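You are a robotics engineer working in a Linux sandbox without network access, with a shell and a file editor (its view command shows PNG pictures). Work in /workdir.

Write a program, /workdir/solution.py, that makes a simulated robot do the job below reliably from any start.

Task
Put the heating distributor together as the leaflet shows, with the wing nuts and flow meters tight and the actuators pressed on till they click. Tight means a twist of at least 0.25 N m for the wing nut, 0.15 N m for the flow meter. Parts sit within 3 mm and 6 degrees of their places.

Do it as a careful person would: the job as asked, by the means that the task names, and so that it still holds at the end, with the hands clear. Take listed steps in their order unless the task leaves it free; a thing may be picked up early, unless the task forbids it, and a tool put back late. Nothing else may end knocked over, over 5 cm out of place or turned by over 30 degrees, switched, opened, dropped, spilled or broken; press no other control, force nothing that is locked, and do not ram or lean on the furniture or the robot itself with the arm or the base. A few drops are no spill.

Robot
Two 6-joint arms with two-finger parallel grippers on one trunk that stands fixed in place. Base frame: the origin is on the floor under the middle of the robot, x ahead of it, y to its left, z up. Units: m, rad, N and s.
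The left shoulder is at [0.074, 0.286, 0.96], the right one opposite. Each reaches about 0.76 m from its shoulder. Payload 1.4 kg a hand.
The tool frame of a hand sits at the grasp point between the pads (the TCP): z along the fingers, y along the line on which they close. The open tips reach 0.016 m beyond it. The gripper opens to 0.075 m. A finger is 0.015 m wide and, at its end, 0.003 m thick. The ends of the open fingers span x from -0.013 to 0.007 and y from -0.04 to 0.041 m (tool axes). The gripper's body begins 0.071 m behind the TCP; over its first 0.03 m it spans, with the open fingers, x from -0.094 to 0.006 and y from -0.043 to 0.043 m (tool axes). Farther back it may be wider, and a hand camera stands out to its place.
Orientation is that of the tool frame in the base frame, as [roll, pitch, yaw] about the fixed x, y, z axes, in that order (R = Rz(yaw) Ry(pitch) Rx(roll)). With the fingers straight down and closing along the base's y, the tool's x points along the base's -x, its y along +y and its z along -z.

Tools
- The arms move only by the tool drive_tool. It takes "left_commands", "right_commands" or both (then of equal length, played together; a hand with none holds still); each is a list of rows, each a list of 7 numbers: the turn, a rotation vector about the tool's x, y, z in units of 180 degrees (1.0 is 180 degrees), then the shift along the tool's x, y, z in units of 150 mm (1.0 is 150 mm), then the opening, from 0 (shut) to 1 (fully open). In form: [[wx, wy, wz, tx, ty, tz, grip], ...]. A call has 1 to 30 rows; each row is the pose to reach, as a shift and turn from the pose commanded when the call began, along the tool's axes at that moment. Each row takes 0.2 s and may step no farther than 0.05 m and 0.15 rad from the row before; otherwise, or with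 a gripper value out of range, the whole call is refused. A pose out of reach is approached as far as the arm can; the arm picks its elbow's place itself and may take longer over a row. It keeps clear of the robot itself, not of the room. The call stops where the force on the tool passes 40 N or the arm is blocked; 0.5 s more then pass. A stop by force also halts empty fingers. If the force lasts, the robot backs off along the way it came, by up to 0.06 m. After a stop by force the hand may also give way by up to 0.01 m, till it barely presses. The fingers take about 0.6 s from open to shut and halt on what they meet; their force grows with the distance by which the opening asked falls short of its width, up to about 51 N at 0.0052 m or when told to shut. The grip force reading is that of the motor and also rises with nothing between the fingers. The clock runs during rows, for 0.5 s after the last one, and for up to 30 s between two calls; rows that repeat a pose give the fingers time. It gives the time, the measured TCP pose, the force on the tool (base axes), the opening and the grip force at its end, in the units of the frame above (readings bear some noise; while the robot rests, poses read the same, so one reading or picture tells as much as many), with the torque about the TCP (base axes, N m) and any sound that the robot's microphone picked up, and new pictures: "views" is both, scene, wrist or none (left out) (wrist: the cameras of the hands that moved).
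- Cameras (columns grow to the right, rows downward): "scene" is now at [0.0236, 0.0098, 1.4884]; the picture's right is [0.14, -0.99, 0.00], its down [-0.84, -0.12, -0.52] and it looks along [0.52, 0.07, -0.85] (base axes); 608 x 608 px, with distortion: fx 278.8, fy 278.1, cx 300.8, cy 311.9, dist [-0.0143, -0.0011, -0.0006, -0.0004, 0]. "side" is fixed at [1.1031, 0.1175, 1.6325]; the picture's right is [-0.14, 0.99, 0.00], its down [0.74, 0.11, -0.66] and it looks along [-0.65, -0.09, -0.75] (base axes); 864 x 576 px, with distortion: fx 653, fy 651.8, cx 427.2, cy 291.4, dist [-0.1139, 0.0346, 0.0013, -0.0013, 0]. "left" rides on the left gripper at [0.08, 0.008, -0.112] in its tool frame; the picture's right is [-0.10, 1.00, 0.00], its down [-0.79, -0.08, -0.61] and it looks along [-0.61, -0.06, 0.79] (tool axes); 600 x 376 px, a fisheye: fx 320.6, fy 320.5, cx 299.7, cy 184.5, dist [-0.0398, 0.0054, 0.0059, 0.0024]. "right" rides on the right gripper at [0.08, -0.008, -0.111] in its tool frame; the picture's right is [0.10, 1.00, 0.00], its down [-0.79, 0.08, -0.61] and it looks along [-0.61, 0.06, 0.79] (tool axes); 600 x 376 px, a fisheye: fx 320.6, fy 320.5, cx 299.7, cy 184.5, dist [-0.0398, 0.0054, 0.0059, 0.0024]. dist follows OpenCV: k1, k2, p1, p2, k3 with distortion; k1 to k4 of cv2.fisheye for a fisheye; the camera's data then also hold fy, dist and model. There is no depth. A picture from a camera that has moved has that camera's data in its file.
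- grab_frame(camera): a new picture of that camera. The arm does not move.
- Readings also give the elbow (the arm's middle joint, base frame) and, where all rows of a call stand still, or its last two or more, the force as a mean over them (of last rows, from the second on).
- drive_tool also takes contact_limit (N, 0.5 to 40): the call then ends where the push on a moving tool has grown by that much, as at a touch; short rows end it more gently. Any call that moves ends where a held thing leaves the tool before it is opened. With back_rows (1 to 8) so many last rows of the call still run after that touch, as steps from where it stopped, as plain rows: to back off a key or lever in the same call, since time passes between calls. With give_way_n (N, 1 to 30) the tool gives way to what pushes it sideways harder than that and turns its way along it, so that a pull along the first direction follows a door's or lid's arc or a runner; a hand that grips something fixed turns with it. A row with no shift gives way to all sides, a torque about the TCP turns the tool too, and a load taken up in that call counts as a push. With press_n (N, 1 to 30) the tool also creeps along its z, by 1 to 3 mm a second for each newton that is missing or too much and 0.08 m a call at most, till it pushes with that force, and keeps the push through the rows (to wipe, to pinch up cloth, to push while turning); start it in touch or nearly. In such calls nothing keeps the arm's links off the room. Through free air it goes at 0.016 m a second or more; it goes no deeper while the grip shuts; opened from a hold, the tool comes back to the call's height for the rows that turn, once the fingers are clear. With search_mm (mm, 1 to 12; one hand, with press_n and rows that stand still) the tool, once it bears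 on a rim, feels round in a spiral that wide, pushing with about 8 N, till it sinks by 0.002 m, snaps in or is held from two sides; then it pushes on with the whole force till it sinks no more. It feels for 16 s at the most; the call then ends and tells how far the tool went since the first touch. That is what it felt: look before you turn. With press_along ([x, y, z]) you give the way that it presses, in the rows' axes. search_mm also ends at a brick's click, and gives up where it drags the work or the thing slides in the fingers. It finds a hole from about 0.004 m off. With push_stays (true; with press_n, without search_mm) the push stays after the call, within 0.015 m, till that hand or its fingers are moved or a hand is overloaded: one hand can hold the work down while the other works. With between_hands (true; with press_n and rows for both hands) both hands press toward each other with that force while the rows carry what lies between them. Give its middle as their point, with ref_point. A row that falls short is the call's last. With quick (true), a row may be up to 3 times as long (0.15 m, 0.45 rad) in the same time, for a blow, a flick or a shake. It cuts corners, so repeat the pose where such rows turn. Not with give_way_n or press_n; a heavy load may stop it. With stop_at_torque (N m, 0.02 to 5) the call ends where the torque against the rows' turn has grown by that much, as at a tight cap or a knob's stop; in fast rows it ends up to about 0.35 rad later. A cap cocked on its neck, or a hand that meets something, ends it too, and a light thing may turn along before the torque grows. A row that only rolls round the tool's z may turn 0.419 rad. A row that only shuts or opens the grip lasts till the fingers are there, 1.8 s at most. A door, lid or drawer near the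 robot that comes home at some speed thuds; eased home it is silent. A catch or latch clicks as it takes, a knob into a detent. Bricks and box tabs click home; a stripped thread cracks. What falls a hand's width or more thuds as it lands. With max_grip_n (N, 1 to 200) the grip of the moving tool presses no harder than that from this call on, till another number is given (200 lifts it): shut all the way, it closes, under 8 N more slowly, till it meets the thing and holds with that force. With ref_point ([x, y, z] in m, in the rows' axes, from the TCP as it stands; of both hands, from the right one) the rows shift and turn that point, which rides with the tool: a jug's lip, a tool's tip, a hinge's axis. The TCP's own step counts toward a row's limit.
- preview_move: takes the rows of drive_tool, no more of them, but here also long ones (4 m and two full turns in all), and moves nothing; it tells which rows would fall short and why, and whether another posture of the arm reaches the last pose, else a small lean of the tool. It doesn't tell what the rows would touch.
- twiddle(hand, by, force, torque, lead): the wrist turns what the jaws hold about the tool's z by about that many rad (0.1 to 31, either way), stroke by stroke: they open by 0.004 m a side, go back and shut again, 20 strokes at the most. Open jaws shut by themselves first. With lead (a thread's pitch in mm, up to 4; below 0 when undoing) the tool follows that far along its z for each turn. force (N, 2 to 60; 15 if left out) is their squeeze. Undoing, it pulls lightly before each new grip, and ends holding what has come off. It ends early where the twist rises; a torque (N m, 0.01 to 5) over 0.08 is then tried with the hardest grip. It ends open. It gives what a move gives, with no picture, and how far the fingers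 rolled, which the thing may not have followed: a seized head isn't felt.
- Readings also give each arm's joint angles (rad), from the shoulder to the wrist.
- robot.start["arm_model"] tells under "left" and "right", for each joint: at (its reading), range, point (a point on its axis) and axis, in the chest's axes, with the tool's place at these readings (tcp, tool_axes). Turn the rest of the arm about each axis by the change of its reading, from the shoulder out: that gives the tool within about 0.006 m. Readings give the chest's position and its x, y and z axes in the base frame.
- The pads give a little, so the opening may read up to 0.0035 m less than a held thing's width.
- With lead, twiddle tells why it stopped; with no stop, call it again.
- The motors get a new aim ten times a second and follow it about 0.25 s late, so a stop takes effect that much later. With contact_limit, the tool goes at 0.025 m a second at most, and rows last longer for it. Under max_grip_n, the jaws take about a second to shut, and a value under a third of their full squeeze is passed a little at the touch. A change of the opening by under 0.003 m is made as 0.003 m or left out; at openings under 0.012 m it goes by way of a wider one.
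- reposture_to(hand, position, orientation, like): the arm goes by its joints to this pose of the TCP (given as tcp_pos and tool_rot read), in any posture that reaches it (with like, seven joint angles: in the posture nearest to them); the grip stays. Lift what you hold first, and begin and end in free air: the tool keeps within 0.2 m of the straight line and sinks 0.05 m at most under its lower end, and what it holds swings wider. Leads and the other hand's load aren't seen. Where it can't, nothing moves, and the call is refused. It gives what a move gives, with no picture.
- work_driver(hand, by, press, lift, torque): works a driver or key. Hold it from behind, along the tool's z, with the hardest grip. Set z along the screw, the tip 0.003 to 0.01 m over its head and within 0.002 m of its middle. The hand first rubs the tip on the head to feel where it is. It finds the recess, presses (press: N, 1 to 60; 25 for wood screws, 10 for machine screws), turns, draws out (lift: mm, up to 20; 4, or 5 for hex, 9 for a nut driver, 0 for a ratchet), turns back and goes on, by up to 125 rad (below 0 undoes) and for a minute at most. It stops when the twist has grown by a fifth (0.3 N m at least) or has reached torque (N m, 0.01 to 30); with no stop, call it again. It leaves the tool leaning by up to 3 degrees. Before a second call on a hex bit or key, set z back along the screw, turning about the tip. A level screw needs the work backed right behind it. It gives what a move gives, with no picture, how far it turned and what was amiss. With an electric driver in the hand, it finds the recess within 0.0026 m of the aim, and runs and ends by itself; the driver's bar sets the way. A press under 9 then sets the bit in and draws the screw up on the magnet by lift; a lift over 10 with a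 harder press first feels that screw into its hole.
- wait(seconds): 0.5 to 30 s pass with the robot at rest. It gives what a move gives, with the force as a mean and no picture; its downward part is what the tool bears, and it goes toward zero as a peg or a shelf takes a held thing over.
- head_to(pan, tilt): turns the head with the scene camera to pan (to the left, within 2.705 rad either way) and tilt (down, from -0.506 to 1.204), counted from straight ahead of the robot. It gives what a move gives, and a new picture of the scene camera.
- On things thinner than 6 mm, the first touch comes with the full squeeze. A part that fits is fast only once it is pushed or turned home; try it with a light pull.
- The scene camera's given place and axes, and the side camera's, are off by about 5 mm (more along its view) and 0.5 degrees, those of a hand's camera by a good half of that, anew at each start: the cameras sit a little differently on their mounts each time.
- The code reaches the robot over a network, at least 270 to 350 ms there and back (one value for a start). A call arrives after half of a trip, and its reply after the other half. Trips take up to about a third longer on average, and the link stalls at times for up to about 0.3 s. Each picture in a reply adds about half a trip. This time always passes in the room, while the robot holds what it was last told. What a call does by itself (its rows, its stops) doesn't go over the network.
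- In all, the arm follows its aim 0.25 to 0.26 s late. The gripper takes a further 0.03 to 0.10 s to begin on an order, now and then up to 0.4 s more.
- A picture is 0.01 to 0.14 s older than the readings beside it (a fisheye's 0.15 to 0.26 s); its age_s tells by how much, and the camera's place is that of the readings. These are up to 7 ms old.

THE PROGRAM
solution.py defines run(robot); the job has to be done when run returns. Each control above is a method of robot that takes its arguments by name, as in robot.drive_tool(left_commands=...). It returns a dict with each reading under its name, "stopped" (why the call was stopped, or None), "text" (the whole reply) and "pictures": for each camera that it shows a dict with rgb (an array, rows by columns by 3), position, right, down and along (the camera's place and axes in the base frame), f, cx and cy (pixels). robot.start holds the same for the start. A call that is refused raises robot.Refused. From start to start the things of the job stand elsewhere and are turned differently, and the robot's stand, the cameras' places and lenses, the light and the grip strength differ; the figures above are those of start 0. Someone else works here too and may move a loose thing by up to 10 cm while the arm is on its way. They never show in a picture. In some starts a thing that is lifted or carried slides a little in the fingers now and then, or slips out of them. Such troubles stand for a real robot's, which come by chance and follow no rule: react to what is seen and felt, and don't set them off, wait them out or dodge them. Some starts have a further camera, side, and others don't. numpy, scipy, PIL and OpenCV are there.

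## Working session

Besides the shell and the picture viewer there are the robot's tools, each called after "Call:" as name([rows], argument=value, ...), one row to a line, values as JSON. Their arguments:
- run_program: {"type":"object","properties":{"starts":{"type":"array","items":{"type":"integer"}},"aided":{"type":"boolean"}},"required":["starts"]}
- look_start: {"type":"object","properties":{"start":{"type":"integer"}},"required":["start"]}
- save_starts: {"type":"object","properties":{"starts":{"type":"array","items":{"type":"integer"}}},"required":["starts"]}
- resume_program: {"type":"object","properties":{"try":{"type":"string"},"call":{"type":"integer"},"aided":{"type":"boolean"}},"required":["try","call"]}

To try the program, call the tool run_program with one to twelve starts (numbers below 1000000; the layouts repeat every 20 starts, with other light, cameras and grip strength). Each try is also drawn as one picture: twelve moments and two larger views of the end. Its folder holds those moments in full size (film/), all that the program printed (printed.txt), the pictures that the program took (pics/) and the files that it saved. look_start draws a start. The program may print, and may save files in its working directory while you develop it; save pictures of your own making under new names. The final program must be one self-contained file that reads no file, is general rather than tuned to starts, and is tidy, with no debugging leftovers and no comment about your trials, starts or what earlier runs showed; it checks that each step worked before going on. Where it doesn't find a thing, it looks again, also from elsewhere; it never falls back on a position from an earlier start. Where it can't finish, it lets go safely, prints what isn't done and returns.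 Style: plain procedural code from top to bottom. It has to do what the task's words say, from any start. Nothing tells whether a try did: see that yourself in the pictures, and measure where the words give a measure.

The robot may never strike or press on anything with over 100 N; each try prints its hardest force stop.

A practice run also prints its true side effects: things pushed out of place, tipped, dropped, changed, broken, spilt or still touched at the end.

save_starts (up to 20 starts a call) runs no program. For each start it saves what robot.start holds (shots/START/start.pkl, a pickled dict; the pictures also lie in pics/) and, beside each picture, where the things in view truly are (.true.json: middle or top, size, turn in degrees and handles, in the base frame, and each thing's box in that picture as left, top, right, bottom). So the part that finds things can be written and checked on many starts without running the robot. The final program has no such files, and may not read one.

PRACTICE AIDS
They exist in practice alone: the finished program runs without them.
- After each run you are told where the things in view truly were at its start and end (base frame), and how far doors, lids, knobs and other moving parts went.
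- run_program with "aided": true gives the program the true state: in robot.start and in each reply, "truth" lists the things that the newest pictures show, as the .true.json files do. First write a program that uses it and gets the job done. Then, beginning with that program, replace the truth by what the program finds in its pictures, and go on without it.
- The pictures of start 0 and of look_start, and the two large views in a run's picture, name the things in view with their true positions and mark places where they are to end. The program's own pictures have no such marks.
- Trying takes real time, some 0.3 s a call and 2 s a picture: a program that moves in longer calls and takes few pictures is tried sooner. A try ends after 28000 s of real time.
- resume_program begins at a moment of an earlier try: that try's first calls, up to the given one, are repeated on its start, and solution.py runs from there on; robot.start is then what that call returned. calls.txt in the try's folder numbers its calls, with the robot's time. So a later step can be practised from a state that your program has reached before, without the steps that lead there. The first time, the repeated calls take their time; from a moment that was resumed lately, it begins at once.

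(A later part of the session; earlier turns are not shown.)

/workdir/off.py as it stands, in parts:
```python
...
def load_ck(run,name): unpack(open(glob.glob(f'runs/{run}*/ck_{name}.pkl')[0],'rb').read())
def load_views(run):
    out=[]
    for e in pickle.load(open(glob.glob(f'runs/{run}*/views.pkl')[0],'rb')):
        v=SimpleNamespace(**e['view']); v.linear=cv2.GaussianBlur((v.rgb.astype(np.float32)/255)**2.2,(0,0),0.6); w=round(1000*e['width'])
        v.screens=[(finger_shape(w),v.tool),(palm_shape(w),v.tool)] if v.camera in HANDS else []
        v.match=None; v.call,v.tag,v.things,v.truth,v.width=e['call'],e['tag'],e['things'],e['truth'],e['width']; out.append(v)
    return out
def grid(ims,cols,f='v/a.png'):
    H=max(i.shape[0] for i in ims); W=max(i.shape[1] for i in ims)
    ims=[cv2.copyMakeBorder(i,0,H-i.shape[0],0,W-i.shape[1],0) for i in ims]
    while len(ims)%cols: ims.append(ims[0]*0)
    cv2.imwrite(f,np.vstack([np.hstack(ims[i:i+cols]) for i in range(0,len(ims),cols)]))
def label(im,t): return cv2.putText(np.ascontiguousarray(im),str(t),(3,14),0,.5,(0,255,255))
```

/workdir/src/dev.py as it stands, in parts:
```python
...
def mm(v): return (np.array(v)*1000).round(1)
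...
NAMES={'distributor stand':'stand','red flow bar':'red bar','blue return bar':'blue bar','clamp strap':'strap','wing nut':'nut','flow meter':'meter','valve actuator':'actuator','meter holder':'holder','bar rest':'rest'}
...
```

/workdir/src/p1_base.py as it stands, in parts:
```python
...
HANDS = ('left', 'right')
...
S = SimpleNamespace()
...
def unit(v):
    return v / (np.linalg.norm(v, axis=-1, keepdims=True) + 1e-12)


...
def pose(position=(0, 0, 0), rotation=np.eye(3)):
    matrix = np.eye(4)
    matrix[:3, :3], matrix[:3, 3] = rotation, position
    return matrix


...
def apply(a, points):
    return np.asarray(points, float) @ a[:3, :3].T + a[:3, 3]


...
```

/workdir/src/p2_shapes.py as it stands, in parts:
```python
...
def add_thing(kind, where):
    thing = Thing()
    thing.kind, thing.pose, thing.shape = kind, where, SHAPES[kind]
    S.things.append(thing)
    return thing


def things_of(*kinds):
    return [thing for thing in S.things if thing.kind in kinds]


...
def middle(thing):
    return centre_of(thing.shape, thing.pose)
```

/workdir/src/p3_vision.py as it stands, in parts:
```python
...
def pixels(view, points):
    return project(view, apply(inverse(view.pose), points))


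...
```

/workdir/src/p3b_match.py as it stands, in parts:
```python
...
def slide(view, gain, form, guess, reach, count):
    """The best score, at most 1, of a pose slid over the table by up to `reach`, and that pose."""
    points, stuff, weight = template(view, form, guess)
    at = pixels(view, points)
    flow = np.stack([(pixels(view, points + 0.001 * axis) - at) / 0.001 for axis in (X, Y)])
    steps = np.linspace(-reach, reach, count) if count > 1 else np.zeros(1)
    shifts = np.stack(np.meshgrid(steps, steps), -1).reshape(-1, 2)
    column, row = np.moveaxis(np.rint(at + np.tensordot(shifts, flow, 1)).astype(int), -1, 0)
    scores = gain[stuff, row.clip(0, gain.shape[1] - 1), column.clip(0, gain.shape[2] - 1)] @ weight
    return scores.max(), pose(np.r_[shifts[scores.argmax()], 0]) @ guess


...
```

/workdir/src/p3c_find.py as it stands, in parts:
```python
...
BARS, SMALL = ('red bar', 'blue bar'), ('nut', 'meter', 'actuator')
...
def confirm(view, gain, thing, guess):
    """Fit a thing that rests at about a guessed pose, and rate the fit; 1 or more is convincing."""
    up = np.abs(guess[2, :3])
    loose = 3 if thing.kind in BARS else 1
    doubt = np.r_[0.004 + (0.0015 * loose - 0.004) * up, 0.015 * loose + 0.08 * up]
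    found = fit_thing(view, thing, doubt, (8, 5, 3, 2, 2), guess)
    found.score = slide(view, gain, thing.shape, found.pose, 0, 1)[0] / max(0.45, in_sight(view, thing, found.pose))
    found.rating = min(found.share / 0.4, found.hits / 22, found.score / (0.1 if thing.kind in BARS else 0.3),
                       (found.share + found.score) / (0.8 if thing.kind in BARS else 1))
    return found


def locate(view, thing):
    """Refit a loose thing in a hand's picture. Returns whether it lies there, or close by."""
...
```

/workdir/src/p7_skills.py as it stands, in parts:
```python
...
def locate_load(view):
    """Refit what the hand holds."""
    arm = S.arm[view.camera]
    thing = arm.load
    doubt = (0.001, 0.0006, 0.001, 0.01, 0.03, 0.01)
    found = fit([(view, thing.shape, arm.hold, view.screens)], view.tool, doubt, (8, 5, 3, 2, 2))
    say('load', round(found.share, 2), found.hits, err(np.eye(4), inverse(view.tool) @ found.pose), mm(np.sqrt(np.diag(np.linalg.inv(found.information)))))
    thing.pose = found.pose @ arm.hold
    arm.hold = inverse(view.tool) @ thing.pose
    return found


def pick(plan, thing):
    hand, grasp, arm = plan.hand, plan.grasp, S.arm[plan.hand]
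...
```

```bash
cd /workdir; cat src/dev.py e2.py e3.py build.py lg.sh sv.py off.py; ./lg.sh 027 200 | tail -90
```

```text
# ======================================================== development aids
import pickle, base64, zlib, time, sys, traceback
np.set_printoptions(precision=4,suppress=True,linewidth=170)
LOGF=None
def say(*a):
    global LOGF
    if LOGF is None: LOGF=open('log.txt','w')
    print('[%d t%.0f]'%(CALLS[0],S.reply['time']),*a,file=LOGF); LOGF.flush()
CALLS=[0]; VIEWS=[]
class Spy:
    def __init__(s,r): s.r=r; s.start=r.start; s.Refused=r.Refused
    def __getattr__(s,n):
        def f(**k):
            out=getattr(s.r,n)(**k); CALLS[0]+=1
            if n=='grab_frame':
                S.reply['truth']=out.get('truth')

            if out.get('stopped') or 'out of reach' in out.get('text','') or n in('twiddle',) or 'search_mm' in k or 'sound' in out.get('text','') or 'click' in out.get('text',''):
                say('   >>',n,{a:b for a,b in k.items() if 'commands' not in a},out.get('stopped'),'|',' / '.join(l for l in out['text'].split('\n') if not l.startswith(('left_','right_','chest','head','time','truth')))[:600])
            return out
        return f
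def mm(v): return (np.array(v)*1000).round(1)
def deg(v): return np.degrees(v).round(1)
def err(a,b):
    return '%s mm %s deg'%(mm(b[:3,3]-a[:3,3]),deg(Rotation.from_matrix(b[:3,:3]@a[:3,:3].T).as_rotvec()))
def force(h): return S.reply.get(h+'_mean force',S.reply[h+'_ft_force']),S.reply[h+'_wrist_torque']
def draw(view,scene,scale=1.0,others=None):
    im=cv2.resize(view.rgb[:,:,::-1],None,fx=scale,fy=scale,interpolation=cv2.INTER_CUBIC)
    for k,(m,T) in enumerate(scene):
        e=outline(view,m,T,view.screens+[s for j,s in enumerate(scene) if j!=k])[0]
        for u,v in pixels(view,apply(T,e[:,:3])).reshape(-1,2):
            cv2.circle(im,(int(((u+.5)*scale-.5)*16),int(((v+.5)*scale-.5)*16)),9,(0,255,0),-1,cv2.LINE_AA,4)
    return im
def snap(view,tag):
    VIEWS.append(dict(call=CALLS[0],tag=tag,view={k:v for k,v in vars(view).items() if k not in('linear','screens','match')},width=opening(view.camera) if view.camera in HANDS else 0,
        things=[(t.kind,t.pose.copy()) for t in S.things if t.kind in SHAPES],truth=S.reply.get('truth')))
def checkpoint(name):
    keep={k:v for k,v in vars(S).items() if k not in('robot','reply','things','arm')}
    keep['things']=[{k:v for k,v in vars(t).items() if k!='shape'} for t in S.things]
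    keep['arm']={h:SimpleNamespace(**{**vars(a),'load':None if a.load is None else S.things.index(a.load)}) for h,a in S.arm.items()}
    for k in('table','clutter'): keep[k]=keep[k].clip(-.1,.1).astype(np.float16)
    pickle.dump((CALLS[0],keep),open('ck_%s.pkl'%name,'wb')); say('checkpoint',name)
def unpack(raw):
    CALLS[0],keep=pickle.loads(raw); S.balance={}; vars(S).update(keep); S.things=[]
    for k in('table','clutter'):
        if k in keep: setattr(S,k,keep[k].astype(float))
    for t in keep['things']:
        t=t if isinstance(t,dict) else vars(t)
        if t['kind'] in SHAPES: vars(add_thing(t['kind'],t['pose'])).update({k:v for k,v in t.items() if k!='shape'})
    for a in S.arm.values():
        a.shift=getattr(a,'shift',np.zeros(3)); a.load=None if a.load is None else S.things[a.load]
def restore(robot,blob):
    unpack(zlib.decompress(base64.b64decode(blob))); S.robot=robot; S.reply=robot.start
NAMES={'distributor stand':'stand','red flow bar':'red bar','blue return bar':'blue bar','clamp strap':'strap','wing nut':'nut','flow meter':'meter','valve actuator':'actuator','meter holder':'holder','bar rest':'rest'}
def truth(kind=None):
    T=S.reply.get('truth') or []
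    return [(t['name'],t['centre'],t['yaw'],t['tilt']) for t in T if kind is None or NAMES.get(t['name'])==kind]
def run(robot):
    robot=Spy(robot)
    try:
        if RESUME: restore(robot,RESUME)
        else: begin(robot)
        main()
    except Exception:
        say(traceback.format_exc()); print(traceback.format_exc()[-600:])
    finally:
        pickle.dump(VIEWS,open('views.pkl','wb'))
_follow=follow
def follow(hand,path,width=None,free=True,**o):
    q0=joints(hand); r=_follow(hand,path,width,free,**o)
    if VERB[0]: say('    follow',len(path),'want',mm(path[-1]-q0),'miss',mm(joints(hand)-path[-1]),err(forward(hand,path[-1]),tool_pose(hand)),force(hand)[0])
    return r
VERB=[1]
def turns(p,n): return [pose(p,spin(2,2*np.pi*k/n)) for k in range(n)]
def near(thing):
    t=min(truth(thing.kind),key=lambda t:np.linalg.norm(np.array(t[1])-middle(thing)),default=None)
    return t and t[1:]
def check(h,thing,tag):
    view=look(h); locate_load(view); locate_stand(view); snap(view,tag); say(tag,mm((inverse(things_of('stand')[0].pose)@thing.pose)[:3,3]),near(thing),truth('stand')[0][1:])
def bring(thing,places,rise):
    h,place=fetch(thing,places); entry=lifted(place,rise)
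    travel(h,solve_many(h,lifted(things_of('stand')[0].pose@entry,.018)@inverse(S.arm[h].hold)))
    return h,place,entry
def put(thing,places,rise,tip,within,slop=.03):
    h,place,entry=bring(thing,places,rise)
    for k,off in enumerate([(0,0),(0,1.5),(0,-1.5),(1.5,0),(-1.5,0),(0,3),(0,-3)]):
        say('LAND',mm(hover(h,pose(np.r_[off,0]/1000)@entry,tip,within,slop)))
        nod(h,-height_over(h,entry,tip)-.007); sunk=-height_over(h,entry,tip); say('SUNK',mm(sunk),force(h)); check(h,thing,'down')
        if sunk>.004: break
        nod(h,.008)
    shift(h,lifted(tool_pose(h),-height_over(h,place,tip)-.002),.004,free=False); say('LEFT',mm(height_over(h,place,tip)),force(h))
    release(h); thing.place=place
    view=look(h); locate_stand(view); snap(view,'placed'); say('placed',near(thing))
def report():
    for t in S.things: say('   ',t.kind,middle(t),round(t.seen,2),near(t))
def main():
    VERB[0]=0
    if not RESUME: get_bearings(); checkpoint('cal')
    for th,x in zip(things_of('strap'),(-.105,.105)):
        put(th,turns((x,0,.072),2),.022,np.array([0,0,.012]),.0005)
    checkpoint('straps')
    th=things_of('nut')[0]
    h,place,entry=bring(th,turns((-.105,0,.0895),24),.0165); checkpoint('nut')
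    say('LAND',mm(hover(h,entry,np.zeros(3),.0004)))
    nod(h,-height_over(h,entry,np.zeros(3))-.007); say('SUNK',mm(-height_over(h,entry,np.zeros(3))),force(h)); check(h,th,'down'); checkpoint('down')
"""build.py EXPFILE [RUN CHECKPOINT]: development build of solution.py"""
import sys,glob,base64,zlib,pickle
src=''.join(open(f).read() for f in sorted(glob.glob('src/p*.py')))+open('src/dev.py').read()
blob=''
if len(sys.argv)>2:
    f=glob.glob(f'runs/{sys.argv[2]}*/ck_{sys.argv[3]}.pkl')[0]; raw=open(f,'rb').read()
    blob=base64.b64encode(zlib.compress(raw)).decode(); print(f,'call',pickle.loads(raw)[0])
open('solution.py','w').write(src+'RESUME=%r\n'%blob+open(sys.argv[1]).read())
#!/bin/sh
cut -c1-${2:-170} /workdir/runs/$1*/log.txt | sed 's/deg \[.*//'
"""sv.py RUN cols scale [tags/indices]: stored views with the models drawn in"""
from off import *
V=load_views(sys.argv[1]); cols=int(sys.argv[2]); sc=float(sys.argv[3]); sel=sys.argv[4:]
crop=None
if sel and sel[0].startswith('crop='): crop=[int(int(a)*sc) for a in sel[0][5:].split(',')]; sel=sel[1:]
plain='plain' in sel; sel=[a for a in sel if a!='plain']
ims=[]
for i,v in enumerate(V):
    if sel and v.tag not in sel and 'c%d'%v.call not in sel and str(i) not in sel: continue
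    im=draw(v,[] if plain else [(SHAPES[k],P) for k,P in v.things],sc)
    if crop: im=im[crop[1]:crop[3],crop[0]:crop[2]]
    ims.append(label(im,'%d c%d %s'%(i,v.call,v.tag)))
grid(ims,cols); print(len(V),len(ims))
"""offline helpers: import * gives the program's namespace plus stored views"""
import glob,pickle
exec(''.join(open(f).read() for f in sorted(glob.glob('src/p*.py')))+open('src/dev.py').read())
S.balance={}
def load_ck(run,name): unpack(open(glob.glob(f'runs/{run}*/ck_{name}.pkl')[0],'rb').read())
def load_views(run):
    out=[]
    for e in pickle.load(open(glob.glob(f'runs/{run}*/views.pkl')[0],'rb')):
        v=SimpleNamespace(**e['view']); v.linear=cv2.GaussianBlur((v.rgb.astype(np.float32)/255)**2.2,(0,0),0.6); w=round(1000*e['width'])
        v.screens=[(finger_shape(w),v.tool),(palm_shape(w),v.tool)] if v.camera in HANDS else []
        v.match=None; v.call,v.tag,v.things,v.truth,v.width=e['call'],e['tag'],e['things'],e['truth'],e['width']; out.append(v)
    return out
def grid(ims,cols,f='v/a.png'):
    H=max(i.shape[0] for i in ims); W=max(i.shape[1] for i in ims)
    ims=[cv2.copyMakeBorder(i,0,H-i.shape[0],0,W-i.shape[1],0) for i in ims]
    while len(ims)%cols: ims.append(ims[0]*0)
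    cv2.imwrite(f,np.vstack([np.hstack(ims[i:i+cols]) for i in range(0,len(ims),cols)]))
def label(im,t): return cv2.putText(np.ascontiguousarray(im),str(t),(3,14),0,.5,(0,255,255))
[222 t442] LAND [-0.4 -0.   0. ]
[223 t445] SUNK -0.1 ([-4.6, 2.8, 1.6], [-0.05, 0.03, 0.01])
[224 t445] load 0.56 44 [-0.1  0.1 -0.3] mm [0. 0. 0.] 
[224 t445] stand 0.8 483 [-0.7  0.4 -0.7] mm [0.1 0.1 0. ] 
[224 t445] down [105.4  -0.7  95.3] ([0.486, 0.1, 0.844], -95.0, 1) ([0.501, 0.206, 0.793], -95.0, 0)
[226 t448] load 0.56 44 [ 0.1 -0.2 -0. ] mm [0.1 0.2 0.2] 
[226 t448] stand 0.78 476 [ 0.9 -0.8  0.9] mm [-0.2 -0.2 -0. ] 
[226 t448] hover [ 1.4 -1.4  1. ] mm [-0.1 -0.1  0.2] deg ([0.486, 0.1, 0.846], -95.0, 2)
[233 t458] load 0.58 45 [ 0.  -0.2 -0.2] mm [0.1 0.3 0.1] 
[233 t458] stand 0.77 458 [-0.4 -0.1 -0.1] mm [0.  0.  0.1] 
[233 t458] hover [ 0.2 -0.1  0.7] mm [ 0.3 -0.2  0.4] deg ([0.487, 0.099, 0.847], -95.0, 2)
[233 t458] LAND [-0.   0.1  0. ]
[234 t460] SUNK -1.1 ([-1.8, 0.2, 3.5], [0.03, 0.04, 0.01])
[235 t460] load 0.53 41 [-0.   0.1 -0.1] mm [ 0.  -0.3  0.1] 
[235 t460] stand 0.81 477 [ 0.1  0.6 -0.8] mm [ 0.1  0.1 -0. ] 
[235 t460] down [106.8  -0.3  96.1] ([0.487, 0.099, 0.844], -95.0, 2) ([0.501, 0.206, 0.793], -95.0, 0)
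[237 t463] load 0.55 42 [-0.1  0.2 -0.3] mm [0.1 0.2 0.2] 
[237 t463] stand 0.76 450 [ 0.5 -0.3  0.9] mm [-0.1 -0.2 -0.1] 
[237 t463] hover [-0.1  3.3 -4.3] mm [0.6 0.3 0.6] deg ([0.488, 0.099, 0.851], -95.0, 2)
[243 t472] load 0.67 52 [ 0.  -0.1  0.2] mm [-0.1 -0.2 -0.4] 
[243 t472] stand 0.78 474 [-0.6  0.3 -0.5] mm [0.  0.1 0. ] 
[243 t472] hover [-0.2  0.3  0.2] mm [ 0.5  0.3 -0.5] deg ([0.489, 0.102, 0.847], -94.0, 2)
[243 t472] LAND [ 0.2 -0.2  0. ]
[244 t474] SUNK -1.4 ([-4.5, 1.7, 1.8], [0.02, 0.05, 0.02])
[245 t474] load 0.68 53 [0.  0.2 0.1] mm [-0.   0.  -0.1] 
[245 t474] stand 0.78 476 [-0.3  0.4 -0.5] mm [ 0.1  0.  -0. ] 
[245 t474] down [103.9   0.9  96. ] ([0.488, 0.102, 0.844], -94.0, 2) ([0.501, 0.206, 0.793], -95.0, 0)
[247 t477] load 0.59 46 [ 0.1 -0.   0.1] mm [ 0. -0.  0.] 
[247 t477] stand 0.77 467 [ 0.6 -0.7  1.2] mm [-0.1 -0.3 -0. ] 
[247 t477] hover [ 1.2 -1.2 -3.3] mm [ 0.7  0.6 -0.7] deg ([0.489, 0.101, 0.851], -94.0, 3)
[251 t483] load 0.46 38 [0.2 0.1 0.2] mm [ 0.  -0.5  0.1] 
[251 t483] stand 0.76 444 [0.4 0.5 0.2] mm [-0.1 -0.1 -0. ] 
[251 t483] hover [ 0.   0.4 -0.3] mm [-0.1  0.2  0. ] deg ([0.491, 0.1, 0.848], -95.0, 2)
[251 t483] LAND [-0.1 -0.4  0. ]
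[252 t485] SUNK -0.2 ([-1.3, 0.5, 2.5], [0.04, 0.07, 0.01])
[253 t485] load 0.58 46 [ 0.  -0.  -0.2] mm [0.  0.3 0.1] 
[253 t485] stand 0.77 470 [-0.7  0.7 -0.9] mm [0.2 0.3 0.2] 
[253 t485] down [105.8   2.5  95.6] ([0.49, 0.1, 0.844], -95.0, 1) ([0.501, 0.206, 0.793], -95.0, 0)
[255 t488] load 0.54 43 [0.1 0.1 0. ] mm [ 0.  -0.2  0.2] 
[255 t488] stand 0.78 453 [ 0.5 -0.4  0.6] mm [-0.2 -0.2 -0.1] 
[255 t488] hover [-6.2  1.3 -3.1] mm [0.1 0.4 0.4] deg ([0.491, 0.099, 0.85], -95.0, 2)
[262 t498] load 0.56 46 [ 0.1 -0.2  0.3] mm [-0.1 -0.2 -0.4] 
[262 t498] stand 0.78 483 [-0.6 -0.3 -0.2] mm [ 0.1  0.1 -0. ] 
[262 t498] hover [ 0.5 -0.7  2.5] mm [-0.3  0.1 -0.4] deg ([0.485, 0.101, 0.846], -95.0, 1)
[267 t505] load 0.57 46 [ 0.1  0.  -0.2] mm [0.1 0.1 0.3] 
[267 t505] stand 0.81 506 [ 0.  -0.2 -0.4] mm [-0.1  0.  -0. ] 
[267 t505] hover [ 0.1 -0.1 -1. ] mm [-0.2  0.1  0.1] deg ([0.485, 0.101, 0.849], -95.0, 1)
[267 t505] LAND [-0.4  0.2  0. ]
[268 t508] SUNK -1.0 ([-6.0, 2.2, 1.5], [-0.01, 0.0, 0.03])
[269 t508] load 0.58 47 [0.1 0.  0.4] mm [-0.   0.1 -0.2] 
[269 t508] stand 0.8 492 [-0.4 -0.  -0.7] mm [0.  0.1 0. ] 
[269 t508] down [104.7  -3.1  95.3] ([0.485, 0.101, 0.844], -95.0, 1) ([0.501, 0.206, 0.793], -95.0, 0)
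[271 t513] LEFT 21.3 ([4.5, -2.9, 12.6], [0.14, 0.17, 0.08])
[275 t519] stand 0.8 526 [ 1.  -0.3  1. ] mm [-0.1 -0.2  0. ] 
[275 t519] placed ([0.487, 0.1, 0.843], -94.0, 17)
[275 t519] checkpoint straps
[275 t519] plan nut right 2 0.0 0.042 5.0 [ 0.295  -0.336   0.7484]
[279 t535] locate nut 0.73 0.74 69 [1.4 1.7 0.7] mm [0.1 0.  0.6] deg
[282 t539] locate nut 0.67 0.69 63 [ 0.2 -0.7 -0.1] mm [-0.   0.   0.6] deg
[283 t542] at grasp [-0.4 -0.  -0.6] mm [-0.3  0.2  0.1] deg
[284 t544] closed 0.0409 26.7 ([-1.2, -0.2, 0.7], [0.03, -0.01, 0.0])
[286 t547] load 0.65 55 [-0.1 -0.1 -0.3] mm [ 0.   0.2 -0. ] 
[292 t559] locate nut 0.55 0.74 52 [-0.9  0.3 -0. ] mm [ 0.   0.1 -4.8] deg
[292 t559] plan nut left 1 0.0 0.042 40.5 [0.5122 0.3088 0.8298]
[292 t559] SETBACK no clear way for the right arm
[292 t559] plan nut left 1 0.0 0.042 40.5 [0.5122 0.3088 0.8298]
[292 t559] SETBACK no clear way for the right arm
[292 t559] plan nut left 1 0.0 0.042 40.5 [0.5122 0.3088 0.8298]
[297 t585] locate nut 0.10 -0.16 9 [-0.2  0.1  0. ] mm [-0.   0.   0.3] deg
[297 t585] SETBACK the nut is not where it was
[301 t605] locate nut 0.47 0.61 43 [-2.  -0.6 -0.2] mm [-0.   0.   4.2] deg
[301 t605] plan nut left 1 0.0 0.042 40.5 [0.5122 0.3088 0.8298]
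[305 t624] locate nut 0.07 -0.17 7 [ 1.5  0.4 -0.2] mm [-0.   0.  -0.8] deg
[305 t624] SETBACK the nut is not where it was
[309 t644] locate nut 0.42 0.59 38 [0.2 0.7 0. ] mm [ 0.   0.  -0.2] deg
[309 t644] plan nut left 1 0.0 0.042 40.5 [0.5122 0.3088 0.8298]
[313 t663] locate nut 0.04 -0.19 4 [-0.7  0.  -0. ] mm [ 0.  -0.   0.3] deg
[313 t663] SETBACK the nut is not where it was
[313 t663] Traceback (most recent call last):
  File "solution.py", line 1528, in run
    main()
    ~~~~^^
  File "solution.py", line 1569, in main
    h,place,entry=bring(th,turns((-.105,0,.0895),24),.0165); checkpoint('nut')
                  ~~~~~^^^^^^^^^^^^^^^^^^^^^^^^^^^^^^^^^^^^
  File "solution.py", line 1547, in bring
    h,place=fetch(thing,places); entry=lifted(place,rise)
    ^^^^^^^
TypeError: cannot unpack non-iterable NoneType object
```

```bash
cd /workdir; ./lg.sh 027 200 | head -70; python3 sv.py 027 2 1.3 c224 c235 c297 c305
```

```text
[138 t304] plan strap left 1 0.0 0.022 4.7 [0.512  0.3101 0.8122]
[140 t309] locate strap 0.75 0.74 70 [-26.4  39.7   0.2] mm [ -0.2   0.4 179.1] deg
[140 t309] SETBACK the strap is not where it was
[140 t309] plan strap left 1 0.0 0.022 4.7 [0.512  0.3101 0.8122]
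[142 t313] locate strap 0.81 0.95 99 [ 0.5  0.6 -0. ] mm [-0.2 -0.1  0.9] deg
[144 t316] locate strap 0.82 0.94 102 [-0.7 -0.6 -0.2] mm [-0.3 -0.1  0.3] deg
[148 t323] at grasp [ 0.1 -0.2 -1. ] mm [-0.1 -0.2 -0.1] deg
[149 t325] closed 0.0214 54.5 ([1.2, -0.8, 0.5], [0.02, 0.0, 0.02])
[151 t327] load 0.61 48 [-0.4  0.6 -0.2] mm [-0.   0.5  0.1] 
[154 t336] load 0.61 44 [-0.  -0.5 -0.6] mm [ 0.   0.7 -0.2] 
[154 t336] stand 0.78 584 [ 1.   0.9 -0.5] mm [ 0.3 -0.5  0.1] 
[154 t336] hover [  4.6  -0.5 -11. ] mm [ 0.1 -1.7 -0.5] deg ([0.507, 0.31, 0.859], 85.0, 1)
[159 t343] load 0.59 43 [-0.  -0.1 -0.2] mm [ 0.  -0.1  0. ] 
[159 t343] stand 0.77 569 [-0.1  0.6 -0. ] mm [-0.  0.  0.] 
[159 t343] hover [-0.3  0.9 -1.8] mm [0.3 0.1 0.1] deg ([0.511, 0.309, 0.849], 85.0, 1)
[168 t357] LAND [-0.9 -0.1  0. ]
[169 t359] SUNK -1.5 ([-9.0, -0.2, 2.1], [-0.03, -0.02, -0.01])
[170 t359] load 0.55 39 [-0.  -0.1 -0.2] mm [ 0.  -0.2  0. ] 
[170 t359] stand 0.77 563 [ 0.1 -0.7 -0.8] mm [-0.1 -0.   0. ] 
[170 t359] down [-105.3   -1.4   96.7] ([0.509, 0.31, 0.844], 85.0, 0) ([0.501, 0.206, 0.793], -95.0, 0)
[172 t362] load 0.61 42 [-0.1 -0.2 -0.2] mm [ 0.  -0.2 -0. ] 
[172 t362] stand 0.78 578 [ 0.5 -0.2  1.6] mm [ 0.1 -0.1  0. ] 
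[172 t362] hover [ 3.  -0.7 -1.4] mm [-0.2 -0.   0.2] deg ([0.51, 0.31, 0.848], 85.0, 1)
[175 t366] load 0.68 47 [ 0.   0.1 -0. ] mm [-0. -0. -0.] 
[175 t366] stand 0.78 569 [-0.8  0.1 -1. ] mm [-0.   0.1 -0. ] 
[175 t366] hover [-0.6  0.  -1.4] mm [-0.   0.8  0.2] deg ([0.513, 0.309, 0.848], 85.0, 1)
[175 t366] LAND [ 0.  -0.1  0. ]
[176 t369] SUNK 8.2 ([-4.4, 0.7, -0.3], [-0.02, 0.0, 0.01])
[177 t369] load 0.55 39 [ 0.1  0.2 -0.2] mm [0.  0.  0.1] 
[177 t369] stand 0.76 532 [-0.1 -0.2  0.1] mm [-0. -0. -0.] 
[177 t369] down [-105.5   -0.4   85.9] ([0.51, 0.31, 0.834], 85.0, 0) ([0.501, 0.206, 0.793], -95.0, 0)
[178 t372] LEFT 2.3 ([-2.8, 0.4, 3.7], [-0.04, 0.07, 0.02])
[182 t376] stand 0.75 566 [0.6 0.3 0.5] mm [-0.2 -0.1 -0. ] 
[182 t376] placed ([0.51, 0.31, 0.822], 85.0, 0)
[182 t376] plan strap left 1 0.0 0.022 10.2 [0.4946 0.1017 0.8117]
[184 t384] locate strap 0.80 0.72 99 [-1.   3.7 -3. ] mm [-0.1  0.2  0.2] deg
[187 t388] locate strap 0.84 0.65 102 [-0.5  1.9 -1.4] mm [ 0.1  0.1 -0. ] deg
[191 t395] at grasp [ 0.  -0.2  1.7] mm [-0.1 -0.1 -0.3] deg
[192 t397] closed 0.0214 55.2 ([-0.8, -0.3, -0.2], [0.0, 0.0, -0.01])
[194 t399] load 0.71 62 [-0.4  0.1 -0.6] mm [0.  0.1 0.1] 
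[196 t407] load 0.52 43 [ 0.1 -0.3 -0.4] mm [0.1 0.3 0. ] 
[196 t407] stand 0.79 492 [ 0.1 -3.   1.4] mm [-0.5  0.1  0. ] 
[196 t407] hover [ 4.9 -1.9 -7.5] mm [-0.9 -0.9 -0.1] deg ([0.483, 0.102, 0.859], -95.0, 1)
[201 t414] load 0.52 47 [-0.3  0.9 -0.2] mm [-0.1 -1.1  0.2] 
[201 t414] stand 0.77 470 [ 0.   0.8 -0. ] mm [0.2 0.1 0.1] 
[201 t414] hover [ 0.3 -0.8  1.5] mm [-0.1  1.1  0.3] deg ([0.488, 0.102, 0.849], -95.0, 1)
[202 t416] LAND [-0.4  0.3  0. ]
[203 t418] SUNK 1.3 ([-5.6, 2.0, 1.4], [-0.01, -0.06, 0.03])
[204 t418] load 0.56 48 [ 0.1 -0.5  0. ] mm [ 0.   0.5 -0.1] 
[204 t418] stand 0.81 475 [-0.8 -0.2 -0.8] mm [-0.2  0.1  0.1] 
[204 t418] down [105.5   0.6  93.1] ([0.487, 0.1, 0.844], -95.0, 1) ([0.501, 0.206, 0.793], -95.0, 0)
[206 t421] load 0.58 49 [-0.  -0.3  0. ] mm [ 0.  -0.1  0. ] 
[206 t421] stand 0.78 458 [ 0.9 -0.7  1. ] mm [-0.  -0.1 -0. ] 
[206 t421] hover [ 2.2 -0.1  5.2] mm [-0.3  0.4  0.3] deg ([0.487, 0.1, 0.845], -95.0, 1)
[212 t429] load 0.57 49 [0.  0.2 0. ] mm [ 0.  -0.2  0.1] 
[212 t429] stand 0.81 493 [ 0.2  0.4 -0.3] mm [ 0.  -0.1  0. ] 
[212 t429] hover [-0.2  0.3 -0.5] mm [-0.3  0.4  0.2] deg ([0.489, 0.1, 0.851], -95.0, 1)
[212 t429] LAND [-0.  -0.3  0. ]
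[213 t432] SUNK 1.8 ([-8.6, 3.7, 0.1], [-0.01, -0.04, 0.03])
[214 t432] load 0.48 39 [-0.2 -0.  -0.7] mm [ 0.   0.9 -0.2] 
[214 t432] stand 0.78 469 [-0.5  0.5 -1. ] mm [ 0.1  0.1 -0. ] 
[214 t432] down [105.2   1.   94.2] ([0.488, 0.1, 0.845], -95.0, 1) ([0.501, 0.206, 0.793], -95.0, 0)
[216 t435] load 0.52 44 [-0.2 -0.1 -0.6] mm [ 0.  -0.1 -0.1] 
[216 t435] stand 0.8 479 [ 0.7 -0.7  1.3] mm [-0.1 -0.1 -0. ] 
[216 t435] hover [-2.8  0.3  0.6] mm [-0.4 -0.9 -0.1] deg ([0.49, 0.1, 0.848], -95.0, 1)
[218 t437] load 0.48 38 [-0.   0.2 -0.3] mm [0.  0.9 0.1] 
[218 t437] stand 0.8 487 [-1.4  0.2 -0.4] mm [-0.   0.2  0. ] 
[218 t437] hover [-0.4  0.2  0.3] mm [-0.4 -2.2  0.1] deg ([0.486, 0.1, 0.849], -95.0, 1)
[222 t442] load 0.54 43 [-0.2 -0.3 -0.4] mm [ 0.  -0.1 -0. ] 
[222 t442] stand 0.81 501 [ 0.6 -0.1 -0. ] mm [ 0.  -0.1 -0.1] 
46 4
```

View /workdir/v/a.png

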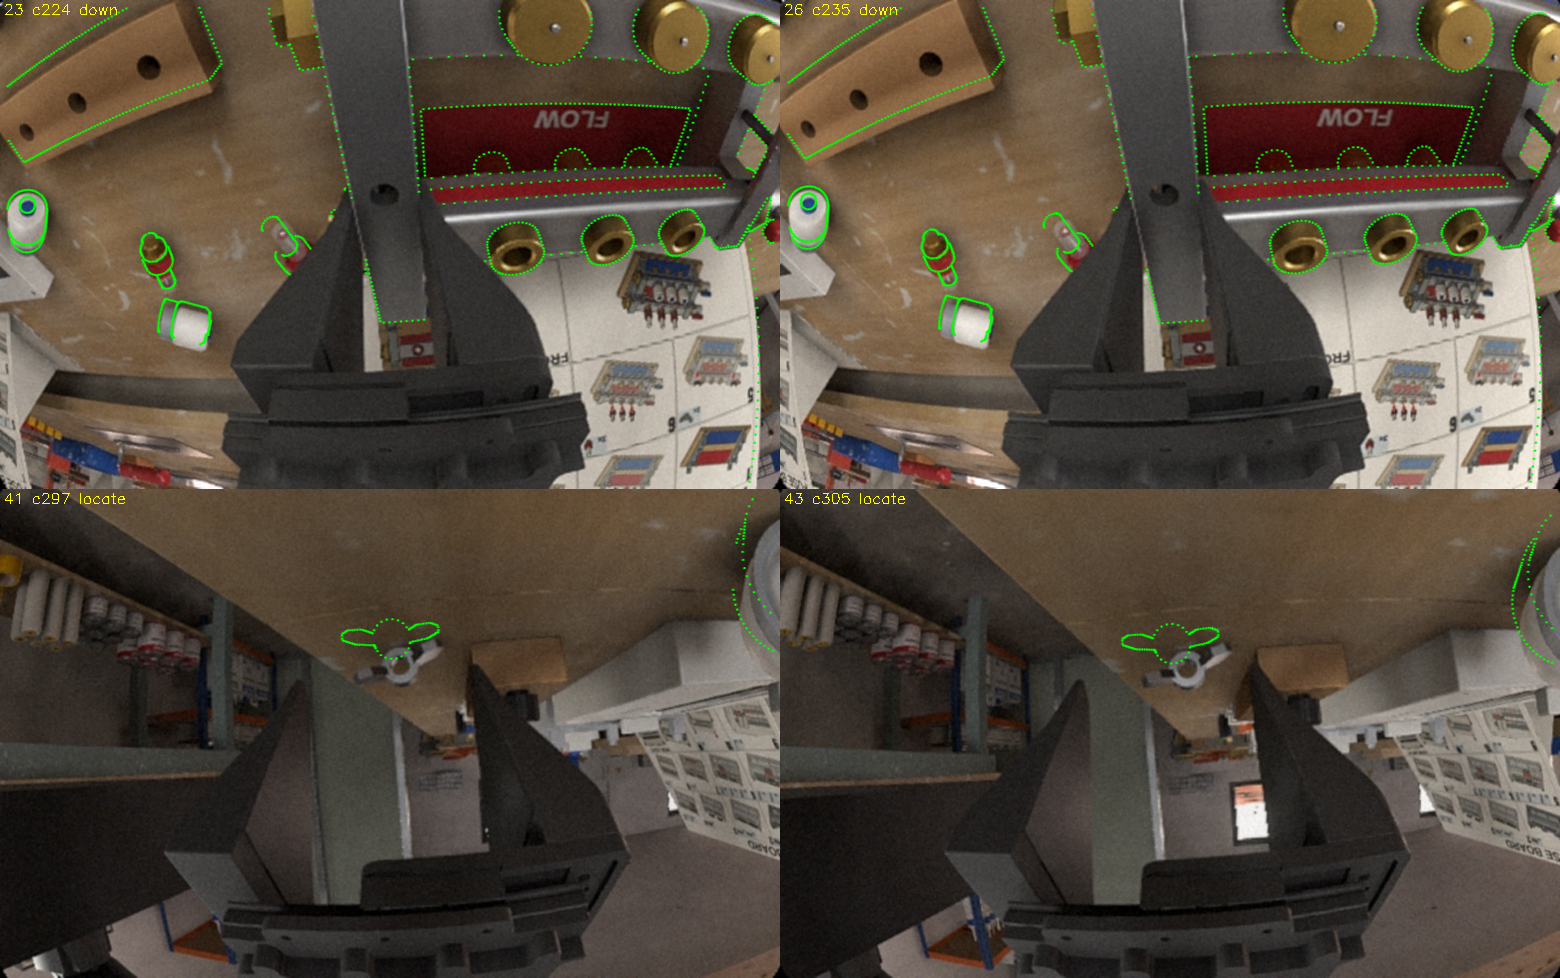

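```bash
cd /workdir; cat > z1.py <<'E'
from off import *
V=load_views('027'); ims=[]
for v in V:
    if v.call in (151,159,170,175,177,194,201,204,212,214,218,224,233,235,243,245,253,269):
        st=[P for k,P in v.things if k=='stand'][0]
        sp=min([P for k,P in v.things if k=='strap'],key=lambda P:np.linalg.norm(P[:3,3]-v.tool[:3,3]))
        a=np.linspace(0,2*np.pi,24,endpoint=False)
        hole=apply(sp,np.c_[.0049*np.cos(a),.0049*np.sin(a),.015+0*a])
        x=min((-.105,.105),key=lambda x:np.linalg.norm(apply(st,(x,0,.106))-sp[:3,3]))
        tip=apply(st,np.c_[x+.003*np.cos(a),.003*np.sin(a),.106+0*a])
        c=pixels(v,hole).mean(0).round().astype(int); sc=6; r=21
        im=cv2.resize((255*(v.rgb[c[1]-r:c[1]+r,c[0]-r:c[0]+r,::-1]/255.*2).clip(0,1)).astype(np.uint8),None,fx=sc,fy=sc,interpolation=cv2.INTER_CUBIC)
        for P,col in ((hole,(0,255,0)),(tip,(0,0,255))):
            for u,w in (pixels(v,P)-c+r+.5)*sc-.5: cv2.circle(im,(int(u),int(w)),1,col,-1)
        ims.append(label(im,'c%d %s'%(v.call,v.tag)))
grid(ims,6)
E
python3 z1.py
```

```text
(no output)
```

View /workdir/v/a.png

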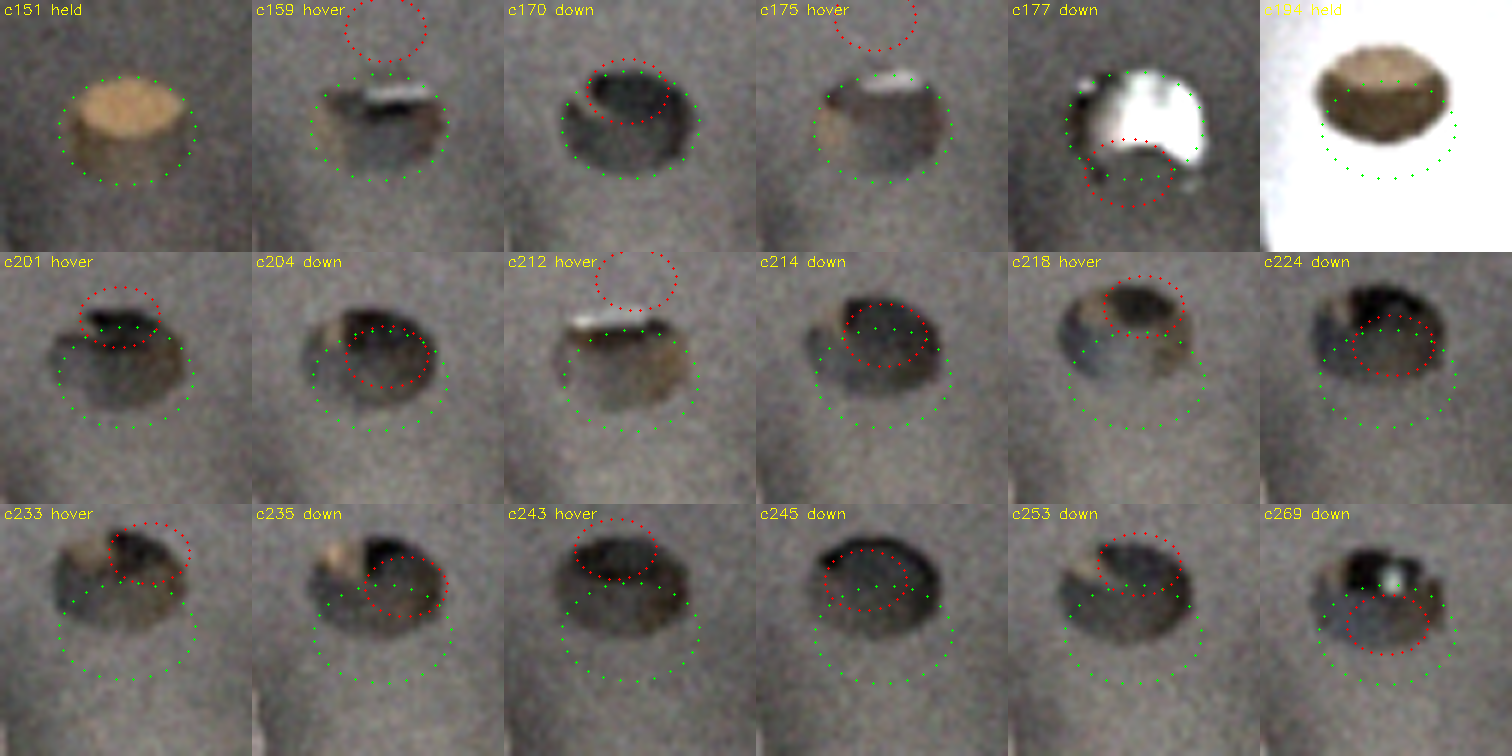

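```bash
cd /workdir; cat >> src/p3_vision.py <<'E'
def find_rim(view, where, radius, reach):
    """Where the rim round a pose's z axis is seen, as a shift along its x and y within `reach`, and how clearly."""
    angles = np.linspace(0, 2 * np.pi, 36, endpoint=False)
    circle = np.column_stack([np.cos(angles), np.sin(angles), 0 * angles])
    shifts = np.stack(np.meshgrid(*[np.arange(-r, r + 1e-6, 0.0002) for r in reach], [0]), -1).reshape(-1, 1, 3)
    shown = np.log(view.linear + 0.003)
    inner, outer = [cv2.remap(shown, pixels(view, apply(where, shifts + circle * (radius + side))).astype(np.float32), None,
                              cv2.INTER_LINEAR) for side in (-0.0006, 0.0006)]
    step = (outer - inner).mean(2)
    step = np.abs(ndimage.uniform_filter1d(step, 3, axis=1, mode='wrap'))
    clear = (step / (step + 0.3)).mean(1)
    return shifts[clear.argmax(), 0], clear.max()


E
cat > z1.py <<'E'
from off import *
V=load_views('027'); ims=[]
for v in V:
    if v.call in (151,159,170,175,177,194,201,204,212,214,218,224,233,235,243,245,253,269):
        st=[P for k,P in v.things if k=='stand'][0]
        sp=min([P for k,P in v.things if k=='strap'],key=lambda P:np.linalg.norm(P[:3,3]-v.tool[:3,3]))
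        a=np.linspace(0,2*np.pi,24,endpoint=False)
        R=[(find_rim(v,sp@pose((0,0,.015)),r,(.001,.006)),r) for r in (.0044,.0046,.0048,.005)]
        print(v.call,[(mm(s[:2]).tolist(),round(float(c),2)) for (s,c),r in R])
        sp=sp@pose(R[1][0][0])
        hole=apply(sp,np.c_[.0046*np.cos(a),.0046*np.sin(a),.015+0*a])
        c=pixels(v,hole).mean(0).round().astype(int); sc=4; r=21
        im=cv2.resize((255*(v.rgb[c[1]-r:c[1]+r,c[0]-r:c[0]+r,::-1]/255.*2).clip(0,1)).astype(np.uint8),None,fx=sc,fy=sc,interpolation=cv2.INTER_CUBIC)
        for u,w in (pixels(v,hole)-c+r+.5)*sc-.5: cv2.circle(im,(int(u),int(w)),1,(0,255,0),-1)
        ims.append(label(im,'c%d %s'%(v.call,v.tag)))
grid(ims,6)
E
python3 z1.py
```

```text
151 [([0.8, -0.4], 0.41), ([-0.2, -0.0], 0.42), ([-0.4, 0.2], 0.43), ([-0.4, 0.2], 0.41)]
159 [([-0.2, -0.0], 0.55), ([0.0, -0.0], 0.51), ([0.0, -0.8], 0.47), ([0.4, -0.6], 0.45)]
170 [([0.2, -0.2], 0.76), ([0.2, -0.2], 0.77), ([0.2, -0.2], 0.77), ([0.2, -0.2], 0.74)]
175 [([0.0, -1.0], 0.52), ([0.0, -0.8], 0.54), ([0.0, -0.6], 0.53), ([0.2, -0.8], 0.5)]
177 [([-1.0, -0.2], 0.73), ([-1.0, 0.2], 0.7), ([-0.2, -0.4], 0.67), ([-0.4, -0.4], 0.65)]
194 [([0.0, -3.6], 0.85), ([0.0, -3.6], 0.85), ([0.0, -3.6], 0.85), ([0.0, -3.4], 0.83)]
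201 [([0.6, -1.8], 0.66), ([0.6, -2.0], 0.69), ([0.4, -1.8], 0.7), ([0.4, -1.8], 0.69)]
204 [([0.8, -2.2], 0.67), ([0.6, -2.2], 0.71), ([0.6, -2.2], 0.72), ([0.6, -2.2], 0.71)]
212 [([0.8, -1.8], 0.6), ([0.8, -1.6], 0.62), ([0.6, -1.6], 0.61), ([0.6, -2.2], 0.59)]
214 [([0.6, -3.2], 0.7), ([0.4, -3.0], 0.72), ([0.4, -3.0], 0.73), ([0.4, -3.0], 0.72)]
218 [([0.6, -4.6], 0.64), ([0.4, -4.6], 0.67), ([0.4, -4.6], 0.68), ([0.4, -4.6], 0.67)]
224 [([0.4, -4.2], 0.72), ([0.2, -4.2], 0.75), ([0.2, -4.2], 0.75), ([0.2, -4.4], 0.74)]
233 [([0.2, -5.0], 0.69), ([0.2, -5.0], 0.72), ([0.2, -5.0], 0.72), ([0.2, -5.0], 0.7)]
235 [([0.0, -4.4], 0.72), ([0.0, -4.4], 0.73), ([0.0, -4.4], 0.72), ([0.0, -4.4], 0.7)]
243 [([0.2, -4.4], 0.74), ([0.2, -4.4], 0.75), ([0.2, -4.4], 0.75), ([0.2, -4.4], 0.74)]
245 [([0.2, -4.8], 0.73), ([0.2, -4.8], 0.76), ([0.2, -4.6], 0.76), ([0.2, -4.6], 0.74)]
253 [([0.2, -4.0], 0.72), ([0.2, -4.2], 0.74), ([0.2, -4.2], 0.74), ([0.2, -4.2], 0.73)]
269 [([0.4, -3.4], 0.72), ([0.4, -3.4], 0.73), ([0.4, -3.4], 0.73), ([0.4, -3.4], 0.71)]
```

View /workdir/v/a.png

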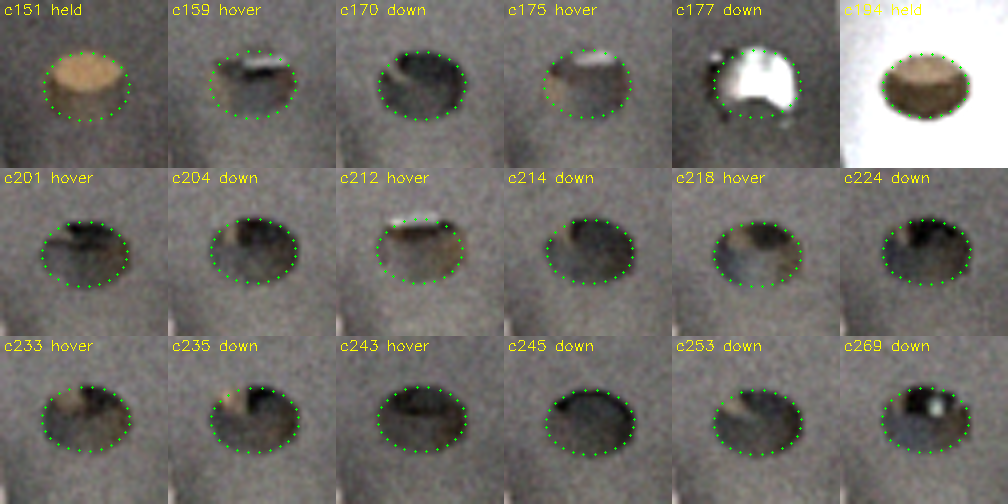

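```bash
cd /workdir; python3 - <<'E'
import re
def sub(f,a,b):
    s=open(f).read(); assert a in s,(f,a); open(f,'w').write(s.replace(a,b))
sub('src/p7_skills.py',"""    thing.pose = found.pose @ arm.hold
    arm.hold =""","""    thing.pose = found.pose @ arm.hold
    if thing.kind == 'strap':
        step, clear = find_rim(view, thing.pose @ pose(0.015 * Z), 0.0047, (0.001, 0.006))
        say('rim', mm(step), round(float(clear), 2))
        thing.pose = thing.pose @ pose(step * (clear > 0.38))
    arm.hold =""")
sub('src/p3b_match.py',"""    flow = np.stack([(pixels(view, points + 0.001 * axis) - at) / 0.001 for axis in (X, Y)])
""","""    sight = unit(points.mean(0) - view.pose[:3, 3])
    ahead, sag = unit(sight * [1, 1, 0]), 0.15 * (view.camera in HANDS) * np.hypot(*sight[:2])
    ways = np.array([np.cross(Z, ahead), (sag * Z - sight[2] * ahead) / np.hypot(sight[2], np.sqrt(0.15 * sag))])
    flow = np.stack([(pixels(view, points + 0.001 * way) - at) / 0.001 for way in ways])
""")
sub('src/p3b_match.py',"pose(np.r_[shifts[scores.argmax()], 0]) @ guess","pose(shifts[scores.argmax()] @ ways) @ guess")
sub('src/p3c_find.py',"""    loose = 3 if thing.kind in BARS else 1
    doubt = np.r_[0.004 + (0.0015 * loose - 0.004) * up, 0.015 * loose + 0.08 * up]""","""    doubt = np.r_[0.004 - 0.001 * up, (0.045 if thing.kind in BARS else 0.015) + 0.08 * up]""")
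E
cat > z2.py <<'E'
from off import *
load_ck('027','straps'); V=load_views('027'); S.reply={'time':0}
say=lambda *a: print(*a)
for v in V:
    if v.call in (279,282,297,305,313,184,187):
        S.things=[]
        for k,P in v.things: add_thing(k,P)
        kind='nut' if v.call>200 else 'strap'
        th=min(things_of(kind),key=lambda t:np.linalg.norm(middle(t)-v.tool[:3,3])); th.seen=.2
        print(v.call,locate(v,th),middle(th),[t['centre'] for t in v.truth or [] if NAMES.get(t['name'])==kind])
E
python3 z2.py
```

```text
184 True [0.3105 0.3369 0.7413] [[0.311, 0.328, 0.747], [0.51, 0.31, 0.822]]
187 True [0.3098 0.3369 0.7419] [[0.311, 0.328, 0.747], [0.51, 0.31, 0.822]]
279 True [ 0.3098 -0.2036  0.7496] [[0.361, -0.117, 0.748], [0.309, -0.204, 0.748]]
282 True [ 0.3098 -0.2041  0.7485] [[0.361, -0.117, 0.748], [0.309, -0.204, 0.748]]
297 False [ 0.295  -0.3247  0.7483] [[0.361, -0.117, 0.748], [0.295, -0.323, 0.748]]
305 False [ 0.2921 -0.3253  0.7482] [[0.361, -0.117, 0.748], [0.295, -0.323, 0.748]]
313 False [ 0.2924 -0.3245  0.7482] [[0.361, -0.117, 0.748], [0.295, -0.323, 0.748]]
```

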